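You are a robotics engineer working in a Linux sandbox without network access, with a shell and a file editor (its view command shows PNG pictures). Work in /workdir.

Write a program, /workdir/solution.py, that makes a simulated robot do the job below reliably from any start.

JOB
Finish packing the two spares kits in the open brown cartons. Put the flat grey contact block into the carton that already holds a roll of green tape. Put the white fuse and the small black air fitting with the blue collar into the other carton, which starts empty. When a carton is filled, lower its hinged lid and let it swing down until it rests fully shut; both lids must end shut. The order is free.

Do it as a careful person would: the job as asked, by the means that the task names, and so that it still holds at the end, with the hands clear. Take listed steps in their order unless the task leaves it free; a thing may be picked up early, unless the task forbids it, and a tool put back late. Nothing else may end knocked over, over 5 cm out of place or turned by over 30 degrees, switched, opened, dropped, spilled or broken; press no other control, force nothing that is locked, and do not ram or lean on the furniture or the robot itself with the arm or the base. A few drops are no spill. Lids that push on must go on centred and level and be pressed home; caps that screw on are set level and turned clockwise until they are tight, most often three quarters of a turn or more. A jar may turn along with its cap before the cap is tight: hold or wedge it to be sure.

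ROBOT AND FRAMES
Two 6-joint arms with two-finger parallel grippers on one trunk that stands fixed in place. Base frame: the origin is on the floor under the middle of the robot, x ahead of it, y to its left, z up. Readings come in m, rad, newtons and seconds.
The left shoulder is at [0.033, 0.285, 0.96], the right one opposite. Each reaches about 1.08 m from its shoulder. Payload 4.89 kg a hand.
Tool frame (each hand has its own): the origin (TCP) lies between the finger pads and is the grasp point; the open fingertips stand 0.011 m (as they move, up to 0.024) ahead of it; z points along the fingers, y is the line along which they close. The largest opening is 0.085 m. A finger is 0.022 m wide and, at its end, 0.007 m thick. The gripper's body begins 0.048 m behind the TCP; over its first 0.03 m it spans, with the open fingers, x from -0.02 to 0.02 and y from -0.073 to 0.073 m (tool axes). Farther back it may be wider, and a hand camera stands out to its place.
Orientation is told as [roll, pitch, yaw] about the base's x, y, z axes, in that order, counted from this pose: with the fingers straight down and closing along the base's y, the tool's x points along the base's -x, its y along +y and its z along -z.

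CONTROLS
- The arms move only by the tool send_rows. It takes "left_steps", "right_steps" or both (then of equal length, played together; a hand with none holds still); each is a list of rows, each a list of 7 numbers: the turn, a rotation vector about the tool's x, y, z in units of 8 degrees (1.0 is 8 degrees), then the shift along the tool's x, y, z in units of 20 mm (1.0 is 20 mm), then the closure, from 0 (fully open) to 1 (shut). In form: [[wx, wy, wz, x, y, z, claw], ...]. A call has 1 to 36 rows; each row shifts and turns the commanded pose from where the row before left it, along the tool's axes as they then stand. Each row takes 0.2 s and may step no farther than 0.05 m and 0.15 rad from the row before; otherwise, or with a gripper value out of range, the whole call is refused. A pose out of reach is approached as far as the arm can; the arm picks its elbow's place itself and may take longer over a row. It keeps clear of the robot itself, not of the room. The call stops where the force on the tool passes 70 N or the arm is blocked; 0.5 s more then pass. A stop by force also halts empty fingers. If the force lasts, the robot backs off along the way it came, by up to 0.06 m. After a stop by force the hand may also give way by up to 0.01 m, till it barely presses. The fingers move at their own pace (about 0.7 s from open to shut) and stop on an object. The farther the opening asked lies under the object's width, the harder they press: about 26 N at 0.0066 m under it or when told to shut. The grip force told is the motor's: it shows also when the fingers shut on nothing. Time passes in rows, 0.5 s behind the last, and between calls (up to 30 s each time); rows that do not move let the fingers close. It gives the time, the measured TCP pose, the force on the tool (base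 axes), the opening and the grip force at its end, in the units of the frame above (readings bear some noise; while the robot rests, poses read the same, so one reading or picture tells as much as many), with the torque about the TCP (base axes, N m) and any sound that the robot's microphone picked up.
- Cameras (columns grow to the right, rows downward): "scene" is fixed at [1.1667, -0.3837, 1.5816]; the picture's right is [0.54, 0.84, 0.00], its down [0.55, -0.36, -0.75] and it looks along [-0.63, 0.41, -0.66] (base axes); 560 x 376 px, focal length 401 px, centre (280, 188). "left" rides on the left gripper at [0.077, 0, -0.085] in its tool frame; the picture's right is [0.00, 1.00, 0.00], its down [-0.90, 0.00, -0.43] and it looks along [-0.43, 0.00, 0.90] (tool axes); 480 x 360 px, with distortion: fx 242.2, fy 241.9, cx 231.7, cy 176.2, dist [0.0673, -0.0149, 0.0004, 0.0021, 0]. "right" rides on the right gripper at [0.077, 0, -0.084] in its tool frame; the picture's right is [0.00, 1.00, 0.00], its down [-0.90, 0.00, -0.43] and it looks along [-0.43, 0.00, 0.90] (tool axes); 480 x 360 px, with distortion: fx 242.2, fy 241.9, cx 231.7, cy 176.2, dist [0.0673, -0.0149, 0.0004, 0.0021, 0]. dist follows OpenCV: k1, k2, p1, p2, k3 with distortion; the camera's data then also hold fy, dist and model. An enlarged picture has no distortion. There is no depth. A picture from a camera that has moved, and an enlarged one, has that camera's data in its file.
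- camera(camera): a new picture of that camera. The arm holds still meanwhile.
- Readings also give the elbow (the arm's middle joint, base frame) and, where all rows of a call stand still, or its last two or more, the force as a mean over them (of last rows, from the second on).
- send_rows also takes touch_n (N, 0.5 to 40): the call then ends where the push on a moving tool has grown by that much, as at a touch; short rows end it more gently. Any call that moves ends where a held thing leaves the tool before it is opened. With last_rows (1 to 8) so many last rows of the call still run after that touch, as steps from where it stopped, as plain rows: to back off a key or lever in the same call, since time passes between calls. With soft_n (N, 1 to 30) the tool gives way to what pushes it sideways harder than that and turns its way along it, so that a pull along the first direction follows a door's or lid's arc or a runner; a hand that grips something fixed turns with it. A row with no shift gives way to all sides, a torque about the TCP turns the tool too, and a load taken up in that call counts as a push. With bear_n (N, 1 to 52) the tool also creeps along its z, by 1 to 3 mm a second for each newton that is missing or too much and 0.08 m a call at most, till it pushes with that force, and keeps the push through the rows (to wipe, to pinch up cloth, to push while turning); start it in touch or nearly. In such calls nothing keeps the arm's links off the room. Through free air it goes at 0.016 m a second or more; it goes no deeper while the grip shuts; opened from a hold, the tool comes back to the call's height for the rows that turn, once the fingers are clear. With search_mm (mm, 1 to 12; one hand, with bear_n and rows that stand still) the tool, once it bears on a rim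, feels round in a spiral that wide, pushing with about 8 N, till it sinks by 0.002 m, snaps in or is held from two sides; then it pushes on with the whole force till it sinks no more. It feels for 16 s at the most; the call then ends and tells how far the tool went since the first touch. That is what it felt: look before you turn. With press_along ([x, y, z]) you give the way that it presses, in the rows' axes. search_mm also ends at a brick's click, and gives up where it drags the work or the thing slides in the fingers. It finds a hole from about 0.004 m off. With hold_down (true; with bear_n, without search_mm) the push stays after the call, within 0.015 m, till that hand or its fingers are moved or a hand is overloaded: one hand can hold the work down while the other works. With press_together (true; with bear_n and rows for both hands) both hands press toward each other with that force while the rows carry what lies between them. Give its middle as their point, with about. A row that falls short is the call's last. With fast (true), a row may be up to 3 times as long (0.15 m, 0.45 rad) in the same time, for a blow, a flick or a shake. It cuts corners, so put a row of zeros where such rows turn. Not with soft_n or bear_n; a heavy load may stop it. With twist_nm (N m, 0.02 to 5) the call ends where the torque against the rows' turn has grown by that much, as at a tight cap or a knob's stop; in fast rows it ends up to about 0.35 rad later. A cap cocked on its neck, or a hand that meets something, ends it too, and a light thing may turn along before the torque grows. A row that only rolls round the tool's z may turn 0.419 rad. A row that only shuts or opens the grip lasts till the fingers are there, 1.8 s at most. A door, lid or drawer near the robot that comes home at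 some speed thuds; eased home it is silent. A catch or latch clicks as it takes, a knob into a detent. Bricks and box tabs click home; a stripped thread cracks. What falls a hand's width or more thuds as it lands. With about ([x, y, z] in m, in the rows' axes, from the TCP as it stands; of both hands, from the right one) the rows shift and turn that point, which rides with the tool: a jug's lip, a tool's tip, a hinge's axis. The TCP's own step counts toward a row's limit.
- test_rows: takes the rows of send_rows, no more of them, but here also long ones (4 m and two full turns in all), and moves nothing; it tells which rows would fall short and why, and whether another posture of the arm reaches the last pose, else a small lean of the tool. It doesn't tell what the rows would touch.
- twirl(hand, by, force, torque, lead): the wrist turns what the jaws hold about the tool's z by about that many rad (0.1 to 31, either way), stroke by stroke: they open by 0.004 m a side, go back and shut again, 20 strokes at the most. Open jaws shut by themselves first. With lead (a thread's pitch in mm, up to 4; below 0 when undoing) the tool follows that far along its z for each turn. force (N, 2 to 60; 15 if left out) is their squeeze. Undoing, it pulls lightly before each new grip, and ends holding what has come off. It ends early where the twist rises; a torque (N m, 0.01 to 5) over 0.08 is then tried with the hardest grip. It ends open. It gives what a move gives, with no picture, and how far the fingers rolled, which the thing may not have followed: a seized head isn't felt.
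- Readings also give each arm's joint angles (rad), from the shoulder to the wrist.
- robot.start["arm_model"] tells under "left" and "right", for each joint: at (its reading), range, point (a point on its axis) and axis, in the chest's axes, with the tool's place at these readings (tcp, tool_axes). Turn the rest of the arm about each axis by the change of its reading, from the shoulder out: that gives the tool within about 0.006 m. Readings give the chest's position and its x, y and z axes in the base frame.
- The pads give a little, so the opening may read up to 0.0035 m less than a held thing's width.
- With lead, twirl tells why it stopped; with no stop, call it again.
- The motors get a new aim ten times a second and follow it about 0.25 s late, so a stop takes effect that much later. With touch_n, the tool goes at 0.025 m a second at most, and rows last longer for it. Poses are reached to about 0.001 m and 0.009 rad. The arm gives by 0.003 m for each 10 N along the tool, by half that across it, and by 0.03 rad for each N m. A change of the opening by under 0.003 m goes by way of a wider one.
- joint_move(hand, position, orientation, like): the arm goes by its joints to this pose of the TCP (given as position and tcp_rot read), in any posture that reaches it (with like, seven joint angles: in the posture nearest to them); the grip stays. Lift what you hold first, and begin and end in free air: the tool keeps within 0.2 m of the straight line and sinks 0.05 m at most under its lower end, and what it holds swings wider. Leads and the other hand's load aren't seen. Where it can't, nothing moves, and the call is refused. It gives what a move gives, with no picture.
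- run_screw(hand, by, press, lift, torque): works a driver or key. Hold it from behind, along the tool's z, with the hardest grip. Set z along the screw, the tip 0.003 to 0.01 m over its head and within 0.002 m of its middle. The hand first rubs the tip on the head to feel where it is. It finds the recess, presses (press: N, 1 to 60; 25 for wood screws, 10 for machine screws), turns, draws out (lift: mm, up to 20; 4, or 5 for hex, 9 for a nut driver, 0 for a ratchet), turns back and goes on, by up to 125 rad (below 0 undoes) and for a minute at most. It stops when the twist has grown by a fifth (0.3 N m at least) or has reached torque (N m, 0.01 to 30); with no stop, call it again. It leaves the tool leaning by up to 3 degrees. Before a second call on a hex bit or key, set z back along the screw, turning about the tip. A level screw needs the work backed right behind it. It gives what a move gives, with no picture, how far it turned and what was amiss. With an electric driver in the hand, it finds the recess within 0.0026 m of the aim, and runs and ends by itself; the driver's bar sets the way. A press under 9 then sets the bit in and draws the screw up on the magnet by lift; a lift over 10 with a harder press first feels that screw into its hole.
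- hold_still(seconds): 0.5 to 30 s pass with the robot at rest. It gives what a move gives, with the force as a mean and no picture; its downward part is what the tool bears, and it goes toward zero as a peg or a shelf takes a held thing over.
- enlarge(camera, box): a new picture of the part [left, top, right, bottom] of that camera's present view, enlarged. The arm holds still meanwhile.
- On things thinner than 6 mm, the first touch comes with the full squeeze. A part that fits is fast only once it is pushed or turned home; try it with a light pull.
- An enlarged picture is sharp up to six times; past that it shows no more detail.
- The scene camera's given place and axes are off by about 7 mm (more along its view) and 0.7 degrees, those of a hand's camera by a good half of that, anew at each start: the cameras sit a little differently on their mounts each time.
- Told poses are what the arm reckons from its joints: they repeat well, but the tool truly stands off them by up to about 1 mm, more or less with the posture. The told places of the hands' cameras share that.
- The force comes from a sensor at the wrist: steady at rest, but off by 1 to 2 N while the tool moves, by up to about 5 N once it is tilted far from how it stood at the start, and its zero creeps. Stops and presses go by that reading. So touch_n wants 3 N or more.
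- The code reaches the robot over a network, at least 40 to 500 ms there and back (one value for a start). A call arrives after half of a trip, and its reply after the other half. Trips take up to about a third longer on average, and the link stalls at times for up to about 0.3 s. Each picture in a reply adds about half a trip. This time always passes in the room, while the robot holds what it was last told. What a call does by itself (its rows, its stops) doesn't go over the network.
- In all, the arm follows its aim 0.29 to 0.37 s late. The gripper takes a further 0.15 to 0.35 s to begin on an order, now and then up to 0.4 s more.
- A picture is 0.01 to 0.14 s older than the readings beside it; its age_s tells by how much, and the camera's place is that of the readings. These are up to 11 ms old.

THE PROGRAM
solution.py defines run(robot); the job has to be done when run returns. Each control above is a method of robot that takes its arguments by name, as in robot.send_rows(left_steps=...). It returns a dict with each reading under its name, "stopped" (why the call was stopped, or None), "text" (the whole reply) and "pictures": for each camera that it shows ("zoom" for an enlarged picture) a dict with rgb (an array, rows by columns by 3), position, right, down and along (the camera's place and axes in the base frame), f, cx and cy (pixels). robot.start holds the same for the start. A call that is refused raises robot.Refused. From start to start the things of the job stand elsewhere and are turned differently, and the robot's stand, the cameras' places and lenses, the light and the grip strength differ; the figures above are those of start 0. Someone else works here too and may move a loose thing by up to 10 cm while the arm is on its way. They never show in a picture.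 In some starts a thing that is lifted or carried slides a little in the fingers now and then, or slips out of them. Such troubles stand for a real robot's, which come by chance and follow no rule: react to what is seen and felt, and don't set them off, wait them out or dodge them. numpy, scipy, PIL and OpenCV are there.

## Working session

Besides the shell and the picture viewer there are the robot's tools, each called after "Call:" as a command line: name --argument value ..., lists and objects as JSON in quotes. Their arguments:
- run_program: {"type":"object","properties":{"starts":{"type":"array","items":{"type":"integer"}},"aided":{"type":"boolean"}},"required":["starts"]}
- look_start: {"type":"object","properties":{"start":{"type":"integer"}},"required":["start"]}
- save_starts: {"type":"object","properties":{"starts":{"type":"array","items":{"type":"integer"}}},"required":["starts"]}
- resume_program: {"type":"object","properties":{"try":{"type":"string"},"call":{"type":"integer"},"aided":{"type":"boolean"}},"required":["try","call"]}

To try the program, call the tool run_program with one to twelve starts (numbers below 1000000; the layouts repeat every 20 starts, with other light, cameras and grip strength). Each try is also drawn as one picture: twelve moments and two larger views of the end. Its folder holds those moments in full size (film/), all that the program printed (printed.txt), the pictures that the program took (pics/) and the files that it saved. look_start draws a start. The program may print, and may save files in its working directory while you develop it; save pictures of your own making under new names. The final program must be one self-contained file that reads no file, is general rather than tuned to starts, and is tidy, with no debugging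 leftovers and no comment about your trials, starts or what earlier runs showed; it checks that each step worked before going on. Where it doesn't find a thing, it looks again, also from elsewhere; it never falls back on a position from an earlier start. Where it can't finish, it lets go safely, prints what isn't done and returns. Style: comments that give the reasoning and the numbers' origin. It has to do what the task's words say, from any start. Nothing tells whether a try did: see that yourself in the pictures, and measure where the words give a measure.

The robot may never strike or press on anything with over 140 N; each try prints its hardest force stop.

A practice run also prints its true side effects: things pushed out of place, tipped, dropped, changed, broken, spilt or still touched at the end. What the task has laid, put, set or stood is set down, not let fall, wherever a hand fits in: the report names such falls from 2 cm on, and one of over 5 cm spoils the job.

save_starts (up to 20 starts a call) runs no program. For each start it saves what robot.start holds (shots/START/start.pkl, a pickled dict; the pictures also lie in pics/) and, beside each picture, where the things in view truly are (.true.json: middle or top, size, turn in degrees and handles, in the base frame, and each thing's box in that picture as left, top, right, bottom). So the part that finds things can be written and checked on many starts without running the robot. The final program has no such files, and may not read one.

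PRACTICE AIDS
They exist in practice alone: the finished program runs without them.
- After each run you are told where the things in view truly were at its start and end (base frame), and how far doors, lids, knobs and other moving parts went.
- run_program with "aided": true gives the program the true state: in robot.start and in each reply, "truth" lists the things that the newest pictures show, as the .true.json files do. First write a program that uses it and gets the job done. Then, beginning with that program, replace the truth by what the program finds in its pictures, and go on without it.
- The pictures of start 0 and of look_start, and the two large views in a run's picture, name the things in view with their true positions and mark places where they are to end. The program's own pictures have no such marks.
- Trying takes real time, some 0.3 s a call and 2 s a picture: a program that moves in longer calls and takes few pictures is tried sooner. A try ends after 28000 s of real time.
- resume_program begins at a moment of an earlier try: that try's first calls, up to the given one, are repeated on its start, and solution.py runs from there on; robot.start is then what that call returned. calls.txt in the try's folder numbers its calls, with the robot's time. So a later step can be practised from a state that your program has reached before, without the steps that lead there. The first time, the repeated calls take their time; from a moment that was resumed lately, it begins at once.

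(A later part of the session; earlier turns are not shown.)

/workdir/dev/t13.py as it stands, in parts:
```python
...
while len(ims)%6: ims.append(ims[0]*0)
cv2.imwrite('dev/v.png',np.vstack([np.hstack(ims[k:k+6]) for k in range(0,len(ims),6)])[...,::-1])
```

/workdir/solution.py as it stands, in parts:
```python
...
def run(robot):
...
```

Call:
run_program --starts '[410,411,412,413,414,415,416,417,418,419]'

```text
start 410: the program ran to its end; ended at 202 s after 98 calls; force stops 0; side effects: none; picture: runs/030_start410/film.png
truly, at the start (base frame, m): contact block middle [0.74, 0.03, 0.808], turned -90.0 degrees; mains coil carton top [0.77, 0.2, 0.803], turned 0.0 degrees; mains coil carton lid middle [0.77, 0.308, 0.955], turned to 110.1 degrees (shut 0.0, open 150.0); fuse middle [0.76, -0.07, 0.807], turned -90.0 degrees; low volt carton top [0.75, -0.25, 0.803], turned 180.0 degrees; air fitting middle [0.84, -0.02, 0.811], turned -90.0 degrees; low volt carton lid middle [0.75, -0.359, 0.955], turned to 110.1 degrees (shut 0.0, open 150.0); carton middle [0.75, -0.25, 0.838], turned 180.0 degrees
truly, at the end (base frame, m): mains coil carton lid middle [0.77, 0.197, 0.878], turned to -0.0 degrees (shut 0.0, open 150.0); fuse middle [0.732, -0.248, 0.81], turned 180.0 degrees; low volt carton top [0.75, -0.25, 0.803], turned 180.0 degrees; air fitting middle [0.781, -0.249, 0.814], turned -75.0 degrees; low volt carton lid middle [0.75, -0.247, 0.878], turned to -0.0 degrees (shut 0.0, open 150.0)
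truly, parts that move: mains coil carton lid turns from 0 (shut) to 150 (open) degrees: 110.1 at the start, -0 to 110.1 on the way, -0 at the end; low volt carton lid turns from 0 (shut) to 150 (open) degrees: 110.1 at the start, -0 to 110.1 on the way, -0 at the end; motor connector turns from 0 (shut) to 70 (open) degrees: 0 at the start, 0 to 0 on the way, 0 at the end; stop button slides from 0 (shut) to 4 (open) mm: -0 at the start, -0 to -0 on the way, -0 at the end; run button slides from 0 (shut) to 4 (open) mm: -0 at the start, -0 to -0 on the way, -0 at the end; pick button slides from 0 (shut) to 4 (open) mm: -0 at the start, -0 to -0 on the way, -0 at the end; lower button slides from 0 (shut) to 4 (open) mm: -0 at the start, -0 to -0 on the way, -0 at the end; belt speed dial turns from -60 (shut) to 60 (open) degrees: 0 at the start, 0 to 0 on the way, 0 at the end
Both kits are packed and shut.

start 411: the program ran to its end; ended at 204 s after 98 calls; force stops 0; side effects: none; picture: runs/030_start411/film.png
truly, at the start (base frame, m): contact block middle [0.54, 0.08, 0.808], turned -90.0 degrees; mains coil carton top [0.57, 0.25, 0.803], turned 0.0 degrees; mains coil carton lid middle [0.57, 0.359, 0.955], turned to 110.1 degrees (shut 0.0, open 150.0); fuse middle [0.56, -0.02, 0.807], turned -90.0 degrees; low volt carton top [0.55, -0.2, 0.803], turned -180.0 degrees; air fitting middle [0.64, 0.03, 0.811], turned -90.0 degrees; low volt carton lid middle [0.55, -0.309, 0.955], turned to 110.1 degrees (shut 0.0, open 150.0); carton middle [0.57, 0.25, 0.838], turned 0.0 degrees; carton middle [0.55, -0.2, 0.838], turned -180.0 degrees; insulating tape middle [0.57, 0.25, 0.812], turned -90.0 degrees; run button middle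 [0.72, -0.145, 0.858], slid to -0.0 (shut 0.0, open 0.004); stop button middle [0.72, -0.192, 0.858], slid to -0.0 (shut 0.0, open 0.004); pick button middle [0.72, -0.239, 0.858], slid to -0.0 (shut 0.0, open 0.004); lower button middle [0.72, -0.286, 0.858], slid to -0.0 (shut 0.0, open 0.004)
truly, at the end (base frame, m): mains coil carton lid middle [0.57, 0.247, 0.878], turned to -0.0 degrees (shut 0.0, open 150.0); fuse middle [0.537, -0.197, 0.81], turned -1.0 degrees; low volt carton top [0.55, -0.2, 0.803], turned -180.0 degrees; air fitting middle [0.583, -0.197, 0.814], turned -90.0 degrees; low volt carton lid middle [0.55, -0.197, 0.878], turned to -0.0 degrees (shut 0.0, open 150.0); worn jaw pad middle [0.52, 0.49, 0.802], turned -90.0 degrees
truly, parts that move: mains coil carton lid turns from 0 (shut) to 150 (open) degrees: 110.1 at the start, -0 to 110.1 on the way, -0 at the end; low volt carton lid turns from 0 (shut) to 150 (open) degrees: 110.1 at the start, -0 to 110.1 on the way, -0 at the end; run button slides from 0 (shut) to 4 (open) mm: -0 at the start, -0 to -0 on the way, -0 at the end; stop button slides from 0 (shut) to 4 (open) mm: -0 at the start, -0 to -0 on the way, -0 at the end; pick button slides from 0 (shut) to 4 (open) mm: -0 at the start, -0 to -0 on the way, -0 at the end; lower button slides from 0 (shut) to 4 (open) mm: -0 at the start, -0 to -0 on the way, -0 at the end; test button slides from 0 (shut) to 4 (open) mm: -0 at the start, -0 to -0 on the way, -0 at the end; belt speed dial turns from -60 (shut) to 60 (open) degrees: 0 at the start, 0 to 0 on the way, 0 at the end
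Both kits are packed and shut.

start 412: the program ran to its end; ended at 191 s after 97 calls; force stops 0; side effects: none; picture: runs/030_start412/film.png
truly, at the start (base frame, m): contact block middle [0.54, 0.08, 0.808], turned -90.0 degrees; mains coil carton top [0.57, 0.25, 0.803], turned 0.0 degrees; mains coil carton lid middle [0.57, 0.359, 0.955], turned to 110.1 degrees (shut 0.0, open 150.0); fuse middle [0.56, -0.02, 0.807], turned -90.0 degrees; low volt carton top [0.55, -0.2, 0.803], turned -180.0 degrees; air fitting middle [0.64, 0.03, 0.811], turned -90.0 degrees; low volt carton lid middle [0.55, -0.309, 0.955], turned to 110.1 degrees (shut 0.0, open 150.0); lift head middle [0.827, 0.565, 1.189], slid to -0.0 (shut 0.0, open 0.094); contactor middle [0.844, 0.542, 1.072], turned -90.0 degrees; carton middle [0.57, 0.25, 0.838], turned 0.0 degrees; insulating tape middle [0.57, 0.25, 0.812], turned -90.0 degrees; motor connector middle [0.801, 0.454, 0.866], turned to 0.0 degrees (shut 0.0, open 70.0); worn jaw pad middle [0.52, 0.49, 0.802], turned -90.0 degrees; carton middle [0.55, -0.2, 0.838], turned -180.0 degrees; pick button middle [0.72, -0.239, 0.858], slid to -0.0 (shut 0.0, open 0.004); lower button middle [0.72, -0.286, 0.858], slid to -0.0 (shut 0.0, open 0.004)
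truly, at the end (base frame, m): mains coil carton lid middle [0.57, 0.247, 0.878], turned to -0.0 degrees (shut 0.0, open 150.0); fuse middle [0.534, -0.199, 0.81], turned -180.0 degrees; low volt carton top [0.55, -0.2, 0.803], turned 180.0 degrees; air fitting middle [0.58, -0.2, 0.814], turned -90.0 degrees; low volt carton lid middle [0.55, -0.197, 0.878], turned to -0.0 degrees (shut 0.0, open 150.0); worn jaw pad middle [0.52, 0.49, 0.802], turned -90.0 degrees; lift head middle [0.827, 0.565, 1.189], slid to -0.0 (shut 0.0, open 0.094)
truly, parts that move: mains coil carton lid turns from 0 (shut) to 150 (open) degrees: 110.1 at the start, -0 to 110.1 on the way, -0 at the end; low volt carton lid turns from 0 (shut) to 150 (open) degrees: 110.1 at the start, -0 to 110.1 on the way, -0 at the end; lift head slides from 0 (shut) to 94 (open) mm: -0 at the start, -0 to -0 on the way, -0 at the end; motor connector turns from 0 (shut) to 70 (open) degrees: 0 at the start, 0 to 0 on the way, 0 at the end; pick button slides from 0 (shut) to 4 (open) mm: -0 at the start, -0 to -0 on the way, -0 at the end; lower button slides from 0 (shut) to 4 (open) mm: -0 at the start, -0 to -0 on the way, -0 at the end; stop button slides from 0 (shut) to 4 (open) mm: -0 at the start, -0 to -0 on the way, -0 at the end; test button slides from 0 (shut) to 4 (open) mm: -0 at the start, -0 to -0 on the way, -0 at the end
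Both kits are packed and shut.

start 413: the program ran to its end; ended at 250 s after 107 calls; force stops 0; side effects: none; picture: runs/030_start413/film.png
truly, at the start (base frame, m): contact block middle [0.69, 0.08, 0.808], turned -90.0 degrees; mains coil carton top [0.72, 0.25, 0.803], turned 0.0 degrees; mains coil carton lid middle [0.72, 0.358, 0.955], turned to 110.1 degrees (shut 0.0, open 150.0); fuse middle [0.71, -0.02, 0.807], turned -90.0 degrees; low volt carton top [0.7, -0.2, 0.803], turned 180.0 degrees; air fitting middle [0.79, 0.03, 0.811], turned -90.0 degrees; low volt carton lid middle [0.7, -0.309, 0.955], turned to 110.1 degrees (shut 0.0, open 150.0); carton middle [0.7, -0.2, 0.838], turned 180.0 degrees
truly, at the end (base frame, m): mains coil carton lid middle [0.72, 0.247, 0.878], turned to -0.0 degrees (shut 0.0, open 150.0); fuse middle [0.681, -0.201, 0.81], turned 0.0 degrees; low volt carton top [0.7, -0.2, 0.803], turned 180.0 degrees; air fitting middle [0.725, -0.202, 0.814], turned -57.0 degrees; low volt carton lid middle [0.7, -0.197, 0.878], turned to -0.0 degrees (shut 0.0, open 150.0)
truly, parts that move: mains coil carton lid turns from 0 (shut) to 150 (open) degrees: 110.1 at the start, -0 to 110.1 on the way, -0 at the end; low volt carton lid turns from 0 (shut) to 150 (open) degrees: 110.1 at the start, -0 to 110.1 on the way, -0 at the end; pick button slides from 0 (shut) to 4 (open) mm: -0 at the start, -0 to -0 on the way, -0 at the end; stop button slides from 0 (shut) to 4 (open) mm: -0 at the start, -0 to -0 on the way, -0 at the end; lower button slides from 0 (shut) to 4 (open) mm: -0 at the start, -0 to -0 on the way, -0 at the end; run button slides from 0 (shut) to 4 (open) mm: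 -0 at the start, -0 to -0 on the way, -0 at the end; test button slides from 0 (shut) to 4 (open) mm: -0 at the start, -0 to -0 on the way, -0 at the end; belt speed dial turns from -60 (shut) to 60 (open) degrees: 0 at the start, 0 to 0 on the way, 0 at the end
The air fitting: it no longer lies where it did.
Both kits are packed and shut.

start 414: the program ran to its end; ended at 190 s after 96 calls; force stops 0; side effects: none; picture: runs/030_start414/film.png
truly, at the start (base frame, m): contact block middle [0.69, 0.03, 0.808], turned -90.0 degrees; mains coil carton top [0.72, 0.2, 0.803], turned 0.0 degrees; mains coil carton lid middle [0.72, 0.309, 0.955], turned to 110.1 degrees (shut 0.0, open 150.0); fuse middle [0.71, -0.07, 0.807], turned -90.0 degrees; low volt carton top [0.7, -0.25, 0.803], turned -180.0 degrees; air fitting middle [0.79, -0.02, 0.811], turned -90.0 degrees; low volt carton lid middle [0.7, -0.359, 0.955], turned to 110.1 degrees (shut 0.0, open 150.0)
truly, at the end (base frame, m): mains coil carton lid middle [0.72, 0.197, 0.878], turned to -0.0 degrees (shut 0.0, open 150.0); fuse middle [0.682, -0.25, 0.81], turned 0.0 degrees; low volt carton top [0.7, -0.25, 0.803], turned 180.0 degrees; air fitting middle [0.731, -0.251, 0.814], turned -90.0 degrees; low volt carton lid middle [0.7, -0.247, 0.878], turned to -0.0 degrees (shut 0.0, open 150.0)
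truly, parts that move: mains coil carton lid turns from 0 (shut) to 150 (open) degrees: 110.1 at the start, -0 to 110.1 on the way, -0 at the end; low volt carton lid turns from 0 (shut) to 150 (open) degrees: 110.1 at the start, -0 to 110.1 on the way, -0 at the end; stop button slides from 0 (shut) to 4 (open) mm: -0 at the start, -0 to -0 on the way, -0 at the end; pick button slides from 0 (shut) to 4 (open) mm: -0 at the start, -0 to -0 on the way, -0 at the end; run button slides from 0 (shut) to 4 (open) mm: -0 at the start, -0 to -0 on the way, -0 at the end; lower button slides from 0 (shut) to 4 (open) mm: -0 at the start, -0 to -0 on the way, -0 at the end; belt speed dial turns from -60 (shut) to 60 (open) degrees: 0 at the start, 0 to 0 on the way, 0 at the end; test button slides from 0 (shut) to 4 (open) mm: -0 at the start, -0 to -0 on the way, -0 at the end
Both kits are packed and shut.

start 415: the program ran to its end; ended at 305 s after 141 calls; force stops 0; side effects: none; picture: runs/030_start415/film.png
truly, at the start (base frame, m): contact block middle [0.59, 0.08, 0.808], turned -90.0 degrees; mains coil carton top [0.62, 0.25, 0.803], turned 0.0 degrees; mains coil carton lid middle [0.62, 0.359, 0.955], turned to 110.1 degrees (shut 0.0, open 150.0); fuse middle [0.61, -0.02, 0.807], turned -90.0 degrees; low volt carton top [0.6, -0.2, 0.803], turned -180.0 degrees; air fitting middle [0.69, 0.03, 0.811], turned -90.0 degrees; low volt carton lid middle [0.6, -0.309, 0.955], turned to 110.1 degrees (shut 0.0, open 150.0)
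truly, at the end (base frame, m): mains coil carton lid middle [0.62, 0.247, 0.878], turned to -0.0 degrees (shut 0.0, open 150.0); fuse middle [0.578, -0.198, 0.81], turned -180.0 degrees; low volt carton top [0.6, -0.2, 0.803], turned 180.0 degrees; air fitting middle [0.629, -0.199, 0.814], turned -53.0 degrees; low volt carton lid middle [0.6, -0.197, 0.878], turned to -0.0 degrees (shut 0.0, open 150.0); worn jaw pad middle [0.57, 0.49, 0.802], turned -90.0 degrees
truly, parts that move: mains coil carton lid turns from 0 (shut) to 150 (open) degrees: 110.1 at the start, -0 to 110.1 on the way, -0 at the end; low volt carton lid turns from 0 (shut) to 150 (open) degrees: 110.1 at the start, -0 to 110.1 on the way, -0 at the end; motor connector turns from 0 (shut) to 70 (open) degrees: 0 at the start, 0 to 0 on the way, 0 at the end; stop button slides from 0 (shut) to 4 (open) mm: -0 at the start, -0 to -0 on the way, -0 at the end; run button slides from 0 (shut) to 4 (open) mm: -0 at the start, -0 to -0 on the way, -0 at the end; pick button slides from 0 (shut) to 4 (open) mm: -0 at the start, -0 to -0 on the way, -0 at the end; lower button slides from 0 (shut) to 4 (open) mm: -0 at the start, -0 to -0 on the way, -0 at the end; belt speed dial turns from -60 (shut) to 60 (open) degrees: 0 at the start, 0 to 0 on the way, 0 at the end
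The air fitting: it no longer lies where it did.
The fuse: it slipped out of the fingers.
The fuse: it slipped out of the fingers.
Both kits are packed and shut.

start 416: the program ran to its end; ended at 221 s after 97 calls; force stops 0; side effects: none; picture: runs/030_start416/film.png
truly, at the start (base frame, m): contact block middle [0.69, -0.07, 0.808], turned -90.0 degrees; mains coil carton top [0.72, 0.1, 0.803], turned 0.0 degrees; mains coil carton lid middle [0.72, 0.208, 0.955], turned to 110.1 degrees (shut 0.0, open 150.0); fuse middle [0.71, -0.17, 0.807], turned -90.0 degrees; low volt carton top [0.7, -0.35, 0.803], turned 180.0 degrees; air fitting middle [0.79, -0.12, 0.811], turned -90.0 degrees; low volt carton lid middle [0.7, -0.459, 0.955], turned to 110.1 degrees (shut 0.0, open 150.0); carton middle [0.7, -0.35, 0.838], turned 180.0 degrees; lower button middle [0.87, -0.436, 0.858], slid to -0.0 (shut 0.0, open 0.004); test button middle [0.87, -0.483, 0.858], slid to -0.0 (shut 0.0, open 0.004); pick button middle [0.87, -0.389, 0.858], slid to -0.0 (shut 0.0, open 0.004); mark button middle [0.87, -0.53, 0.858], slid to -0.0 (shut 0.0, open 0.004); stop button middle [0.87, -0.342, 0.858], slid to -0.0 (shut 0.0, open 0.004); reset button middle [0.87, -0.577, 0.858], slid to -0.0 (shut 0.0, open 0.004); run button middle [0.87, -0.295, 0.858], slid to -0.0 (shut 0.0, open 0.004); jaw switch middle [0.92, -0.424, 0.861], turned to -45.0 degrees (shut -45.0, open 45.0)
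truly, at the end (base frame, m): mains coil carton lid middle [0.72, 0.097, 0.878], turned to -0.0 degrees (shut 0.0, open 150.0); fuse middle [0.682, -0.35, 0.81], turned 180.0 degrees; low volt carton top [0.7, -0.35, 0.803], turned 180.0 degrees; air fitting middle [0.73, -0.351, 0.814], turned -90.0 degrees; low volt carton lid middle [0.7, -0.347, 0.878], turned to -0.0 degrees (shut 0.0, open 150.0)
truly, parts that move: mains coil carton lid turns from 0 (shut) to 150 (open) degrees: 110.1 at the start, -0 to 110.1 on the way, -0 at the end; low volt carton lid turns from 0 (shut) to 150 (open) degrees: 110.1 at the start, -0 to 110.1 on the way, -0 at the end; lower button slides from 0 (shut) to 4 (open) mm: -0 at the start, -0 to -0 on the way, -0 at the end; test button slides from 0 (shut) to 4 (open) mm: -0 at the start, -0 to -0 on the way, -0 at the end; pick button slides from 0 (shut) to 4 (open) mm: -0 at the start, -0 to -0 on the way, -0 at the end; mark button slides from 0 (shut) to 4 (open) mm: -0 at the start, -0 to -0 on the way, -0 at the end; stop button slides from 0 (shut) to 4 (open) mm: -0 at the start, -0 to -0 on the way, -0 at the end; reset button slides from 0 (shut) to 4 (open) mm: -0 at the start, -0 to -0 on the way, -0 at the end
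Both kits are packed and shut.

start 417: the program ran to its end; ended at 205 s after 97 calls; force stops 0; side effects: none; picture: runs/030_start417/film.png
truly, at the start (base frame, m): contact block middle [0.54, -0.02, 0.808], turned -90.0 degrees; mains coil carton top [0.57, 0.15, 0.803], turned 0.0 degrees; mains coil carton lid middle [0.57, 0.258, 0.955], turned to 110.1 degrees (shut 0.0, open 150.0); fuse middle [0.56, -0.12, 0.807], turned -90.0 degrees; low volt carton top [0.55, -0.3, 0.803], turned 180.0 degrees; air fitting middle [0.64, -0.07, 0.811], turned -90.0 degrees; low volt carton lid middle [0.55, -0.409, 0.955], turned to 110.1 degrees (shut 0.0, open 150.0); stop button middle [0.72, -0.292, 0.858], slid to -0.0 (shut 0.0, open 0.004); pick button middle [0.72, -0.339, 0.858], slid to -0.0 (shut 0.0, open 0.004); run button middle [0.72, -0.245, 0.858], slid to -0.0 (shut 0.0, open 0.004); carton middle [0.55, -0.3, 0.838], turned 180.0 degrees; lower button middle [0.72, -0.386, 0.858], slid to -0.0 (shut 0.0, open 0.004); belt speed dial middle [0.77, -0.313, 0.861], turned to 0.0 degrees (shut -60.0, open 60.0); belt direction switch middle [0.77, -0.252, 0.861], turned to 45.0 degrees (shut -45.0, open 45.0); test button middle [0.72, -0.433, 0.858], slid to -0.0 (shut 0.0, open 0.004); jaw switch middle [0.77, -0.374, 0.861], turned to -45.0 degrees (shut -45.0, open 45.0)
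truly, at the end (base frame, m): mains coil carton lid middle [0.57, 0.147, 0.878], turned to -0.0 degrees (shut 0.0, open 150.0); fuse middle [0.534, -0.299, 0.81], turned 180.0 degrees; low volt carton top [0.55, -0.3, 0.803], turned 180.0 degrees; air fitting middle [0.581, -0.299, 0.814], turned -90.0 degrees; low volt carton lid middle [0.55, -0.297, 0.878], turned to -0.0 degrees (shut 0.0, open 150.0); front clamp jaw middle [0.783, 0.471, 1.114], slid to -0.0 (shut -0.002, open 0.006); worn jaw pad middle [0.52, 0.39, 0.802], turned -90.0 degrees; lift head middle [0.827, 0.465, 1.189], slid to -0.0 (shut 0.0, open 0.094); carton middle [0.55, -0.3, 0.838], turned 180.0 degrees; ink pad middle [0.497, 0.618, 0.808], turned -90.0 degrees
truly, parts that move: mains coil carton lid turns from 0 (shut) to 150 (open) degrees: 110.1 at the start, -0 to 110.1 on the way, -0 at the end; low volt carton lid turns from 0 (shut) to 150 (open) degrees: 110.1 at the start, -0 to 110.1 on the way, -0 at the end; stop button slides from 0 (shut) to 4 (open) mm: -0 at the start, -0 to -0 on the way, -0 at the end; pick button slides from 0 (shut) to 4 (open) mm: -0 at the start, -0 to -0 on the way, -0 at the end; run button slides from 0 (shut) to 4 (open) mm: -0 at the start, -0 to -0 on the way, -0 at the end; lower button slides from 0 (shut) to 4 (open) mm: -0 at the start, -0 to -0 on the way, -0 at the end; belt speed dial turns from -60 (shut) to 60 (open) degrees: 0 at the start, 0 to 0 on the way, 0 at the end; belt direction switch turns from -45 (shut) to 45 (open) degrees: 45 at the start, 45 to 45 on the way, 45 at the end
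Both kits are packed and shut.

start 418: the program ran to its end; ended at 249 s after 106 calls; force stops 0; side effects: none; picture: runs/030_start418/film.png
truly, at the start (base frame, m): contact block middle [0.74, -0.07, 0.808], turned -90.0 degrees; mains coil carton top [0.77, 0.1, 0.803], turned 0.0 degrees; mains coil carton lid middle [0.77, 0.208, 0.955], turned to 110.1 degrees (shut 0.0, open 150.0); fuse middle [0.76, -0.17, 0.807], turned -90.0 degrees; low volt carton top [0.75, -0.35, 0.803], turned 180.0 degrees; air fitting middle [0.84, -0.12, 0.811], turned -90.0 degrees; low volt carton lid middle [0.75, -0.459, 0.955], turned to 110.1 degrees (shut 0.0, open 150.0); carton middle [0.75, -0.35, 0.838], turned 180.0 degrees
truly, at the end (base frame, m): mains coil carton lid middle [0.77, 0.097, 0.878], turned to -0.0 degrees (shut 0.0, open 150.0); fuse middle [0.73, -0.345, 0.81], turned 180.0 degrees; low volt carton top [0.75, -0.35, 0.803], turned 180.0 degrees; air fitting middle [0.78, -0.35, 0.814], turned -90.0 degrees; low volt carton lid middle [0.75, -0.347, 0.878], turned to -0.0 degrees (shut 0.0, open 150.0)
truly, parts that move: mains coil carton lid turns from 0 (shut) to 150 (open) degrees: 110.1 at the start, -0 to 110.1 on the way, -0 at the end; low volt carton lid turns from 0 (shut) to 150 (open) degrees: 110.1 at the start, -0 to 110.1 on the way, -0 at the end; stop button slides from 0 (shut) to 4 (open) mm: -0 at the start, -0 to -0 on the way, -0 at the end; pick button slides from 0 (shut) to 4 (open) mm: -0 at the start, -0 to -0 on the way, -0 at the end; run button slides from 0 (shut) to 4 (open) mm: -0 at the start, -0 to -0 on the way, -0 at the end; lower button slides from 0 (shut) to 4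 (open) mm: -0 at the start, -0 to -0 on the way, -0 at the end; test button slides from 0 (shut) to 4 (open) mm: -0 at the start, -0 to -0 on the way, -0 at the end; belt speed dial turns from -60 (shut) to 60 (open) degrees: 0 at the start, 0 to 0 on the way, 0 at the end
The fuse: it no longer lies where it did.
Both kits are packed and shut.

start 419: the program ran to its end; ended at 240 s after 121 calls; force stops 0; side effects: none; picture: runs/030_start419/film.png
truly, at the start (base frame, m): contact block middle [0.74, -0.02, 0.808], turned -90.0 degrees; mains coil carton top [0.77, 0.15, 0.803], turned 0.0 degrees; mains coil carton lid middle [0.77, 0.258, 0.955], turned to 110.1 degrees (shut 0.0, open 150.0); fuse middle [0.76, -0.12, 0.807], turned -90.0 degrees; low volt carton top [0.75, -0.3, 0.803], turned 180.0 degrees; air fitting middle [0.84, -0.07, 0.811], turned -90.0 degrees; low volt carton lid middle [0.75, -0.409, 0.955], turned to 110.1 degrees (shut 0.0, open 150.0)
truly, at the end (base frame, m): mains coil carton lid middle [0.77, 0.147, 0.878], turned to -0.0 degrees (shut 0.0, open 150.0); fuse middle [0.733, -0.301, 0.81], turned -180.0 degrees; low volt carton top [0.75, -0.3, 0.803], turned 180.0 degrees; air fitting middle [0.78, -0.3, 0.814], turned -90.0 degrees; low volt carton lid middle [0.75, -0.297, 0.878], turned to -0.0 degrees (shut 0.0, open 150.0)
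truly, parts that move: mains coil carton lid turns from 0 (shut) to 150 (open) degrees: 110.1 at the start, -0 to 110.1 on the way, -0 at the end; low volt carton lid turns from 0 (shut) to 150 (open) degrees: 110.1 at the start, -0 to 110.1 on the way, -0 at the end; stop button slides from 0 (shut) to 4 (open) mm: -0 at the start, -0 to -0 on the way, -0 at the end; pick button slides from 0 (shut) to 4 (open) mm: -0 at the start, -0 to -0 on the way, -0 at the end; run button slides from 0 (shut) to 4 (open) mm: -0 at the start, -0 to -0 on the way, -0 at the end; lower button slides from 0 (shut) to 4 (open) mm: -0 at the start, -0 to -0 on the way, -0 at the end; test button slides from 0 (shut) to 4 (open) mm: -0 at the start, -0 to -0 on the way, -0 at the end; belt speed dial turns from -60 (shut) to 60 (open) degrees: 0 at the start, 0 to 0 on the way, 0 at the end
The contact block: it no longer lies where it did.
Both kits are packed and shut.
```

```bash
cd /workdir; cp solution.py dev/good_029.py; cat > dev/blocks.py <<'EOF'
"""Contact sheet: the last enlarged look straight into the tape carton in each run."""
import sys,glob,json,os,numpy as np,cv2
from PIL import Image
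ims=[]
for r in sorted(sum([glob.glob(f'runs/{p}_start*') for p in sys.argv[1:]],[])):
    best=None
    for f in sorted(glob.glob(r+'/pics/*_zoom.png')):
        im=np.array(Image.open(f).convert('RGB'));h,w,_=im.shape
        c=np.log(im[h//5:h*4//5,w//4:w*3//4]/255+.02);R,G,B=np.moveaxis(c,-1,0)
        if ((G-R>.15)&(G-B>.15)).mean()>.0008 and ((R-G>.1)&(G-B>.15)).mean()>.6: best=im
    im=cv2.resize(best,(256,192)) if best is not None else np.zeros((192,256,3),np.uint8)
    cv2.putText(im,r.split('start')[1],(4,18),0,.6,(255,255,0),2);ims.append(im)
while len(ims)%5: ims.append(ims[0]*0)
Image.fromarray(np.vstack([np.hstack(ims[k:k+5]) for k in range(0,len(ims),5)])).save('dev/v.png')
EOF
python dev/blocks.py 029 030
```

```text
(no output)
```

View /workdir/dev/v.png

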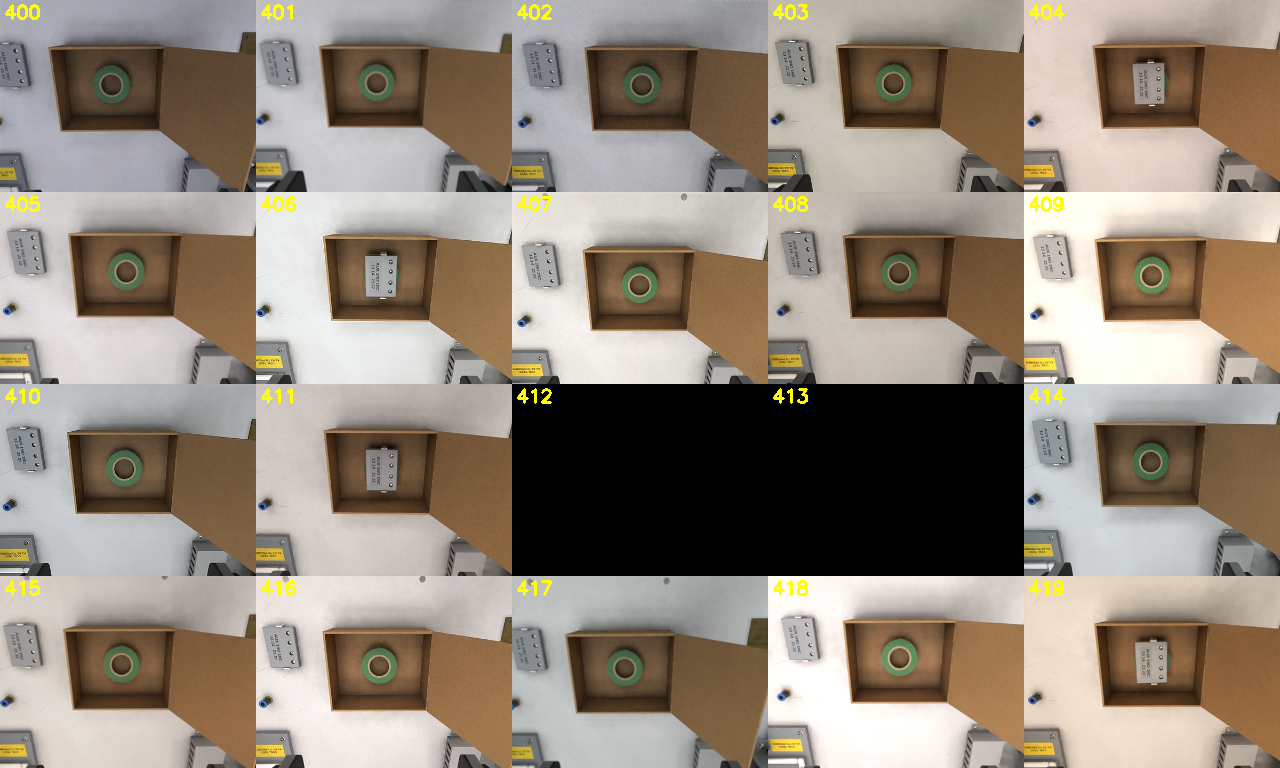

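```bash
cd /workdir && md5sum solution.py dev/good_029.py && cat dev/blocks.py && ls && ls tries 2>/dev/null | tail -30
```

```text
eda7829c5bc2150d3113078b75ad1bf5  solution.py
eda7829c5bc2150d3113078b75ad1bf5  dev/good_029.py
"""Contact sheet: the last enlarged look straight into the tape carton in each run."""
import sys,glob,json,os,numpy as np,cv2
from PIL import Image
ims=[]
for r in sorted(sum([glob.glob(f'runs/{p}_start*') for p in sys.argv[1:]],[])):
    best=None
    for f in sorted(glob.glob(r+'/pics/*_zoom.png')):
        im=np.array(Image.open(f).convert('RGB'));h,w,_=im.shape
        c=np.log(im[h//5:h*4//5,w//4:w*3//4]/255+.02);R,G,B=np.moveaxis(c,-1,0)
        if ((G-R>.15)&(G-B>.15)).mean()>.0008 and ((R-G>.1)&(G-B>.15)).mean()>.6: best=im
    im=cv2.resize(best,(256,192)) if best is not None else np.zeros((192,256,3),np.uint8)
    cv2.putText(im,r.split('start')[1],(4,18),0,.6,(255,255,0),2);ims.append(im)
while len(ims)%5: ims.append(ims[0]*0)
Image.fromarray(np.vstack([np.hstack(ims[k:k+5]) for k in range(0,len(ims),5)])).save('dev/v.png')
dev
pics
runs
shots
solution.py
start0
```

```bash
cd /workdir && ls runs | tail -24 && ls runs/029_start400 runs/029_start400/pics runs/029_start400/film && cat runs/029_start400/printed.txt && cat runs/029_start400/calls.txt | head -150
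```

```text
028_start1017
028_start1060
028_start1097
028_start307
029_start400
029_start401
029_start402
029_start403
029_start404
029_start405
029_start406
029_start407
029_start408
029_start409
030_start410
030_start411
030_start412
030_start413
030_start414
030_start415
030_start416
030_start417
030_start418
030_start419
runs/029_start400:
calls.txt
film
film.png
pics
printed.txt
solution.py

runs/029_start400/film:
00_0s.png
01_13s.png
02_37s.png
03_52s.png
04_65s.png
05_85s.png
06_107s.png
07_125s.png
08_139s.png
09_159s.png
10_197s.png
11_208s.png

runs/029_start400/pics:
000_left.json
000_left.png
000_right.json
000_right.png
000_scene.json
000_scene.png
004_right.json
004_right.png
005_zoom.json
005_zoom.png
009_left.json
009_left.png
010_zoom.json
010_zoom.png
012_zoom.json
012_zoom.png
015_zoom.json
015_zoom.png
019_left.json
019_left.png
025_left.json
025_left.png
029_left.json
029_left.png
037_left.json
037_left.png
038_zoom.json
038_zoom.png
040_left.json
040_left.png
051_left.json
051_left.png
055_zoom.json
055_zoom.png
057_zoom.json
057_zoom.png
061_right.json
061_right.png
067_right.json
067_right.png
071_right.json
071_right.png
078_right.json
078_right.png
079_zoom.json
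079_zoom.png
082_zoom.json
082_zoom.png
085_zoom.json
085_zoom.png
089_right.json
089_right.png
094_right.json
094_right.png
098_right.json
098_right.png
105_right.json
105_right.png
106_zoom.json
106_zoom.png
109_right.json
109_right.png
118_right.json
118_right.png
Both kits are packed and shut.
1 3.9 s send_rows
2 6.2 s send_rows
3 6.4 s camera
4 7.5 s enlarge
5 10.5 s send_rows
6 13.1 s send_rows
7 13.4 s camera
8 14.4 s enlarge
9 17.7 s send_rows
10 17.9 s enlarge
11 22.5 s send_rows
12 22.7 s enlarge
13 26.8 s send_rows
14 30.2 s send_rows
15 30.5 s camera
16 31.8 s send_rows
17 34.6 s send_rows
18 36.6 s send_rows
19 37.7 s send_rows
20 37.9 s camera
21 40.4 s send_rows
22 45.0 s send_rows
23 45.2 s camera
24 49.9 s send_rows
25 51.9 s send_rows
26 53.8 s send_rows
27 55.6 s send_rows
28 57.6 s send_rows
29 57.8 s camera
30 59.1 s enlarge
31 60.9 s send_rows
32 61.1 s camera
33 64.9 s send_rows
34 66.4 s send_rows
35 78.3 s send_rows
36 79.3 s send_rows
37 81.6 s send_rows
38 83.2 s send_rows
39 85.1 s send_rows
40 85.3 s camera
41 88.6 s send_rows
42 92.1 s send_rows
43 92.3 s enlarge
44 94.2 s send_rows
45 94.5 s enlarge
46 99.2 s send_rows
47 102.7 s send_rows
48 102.9 s camera
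49 104.1 s send_rows
50 106.5 s send_rows
51 108.6 s send_rows
52 109.6 s send_rows
53 109.8 s camera
54 111.7 s send_rows
55 117.1 s send_rows
56 117.3 s camera
57 122.8 s send_rows
58 124.9 s send_rows
59 126.3 s send_rows
60 128.2 s send_rows
61 130.2 s send_rows
62 130.5 s camera
63 131.9 s enlarge
64 134.1 s send_rows
65 134.3 s enlarge
66 139.0 s send_rows
67 139.2 s enlarge
68 145.8 s send_rows
69 149.3 s send_rows
70 149.5 s camera
71 150.8 s send_rows
72 153.2 s send_rows
73 155.4 s send_rows
74 156.4 s send_rows
75 156.7 s camera
76 158.6 s send_rows
77 163.4 s send_rows
78 163.6 s camera
79 169.1 s send_rows
80 170.9 s send_rows
81 172.3 s send_rows
82 174.2 s send_rows
83 176.2 s send_rows
84 176.5 s camera
85 177.9 s enlarge
86 179.8 s send_rows
87 180.0 s camera
88 183.6 s send_rows
89 185.1 s send_rows
90 196.9 s send_rows
91 198.0 s send_rows
92 200.2 s send_rows
93 201.7 s send_rows
94 203.5 s send_rows
95 203.9 s camera
96 205.4 s send_rows
97 208.1 s send_rows
```

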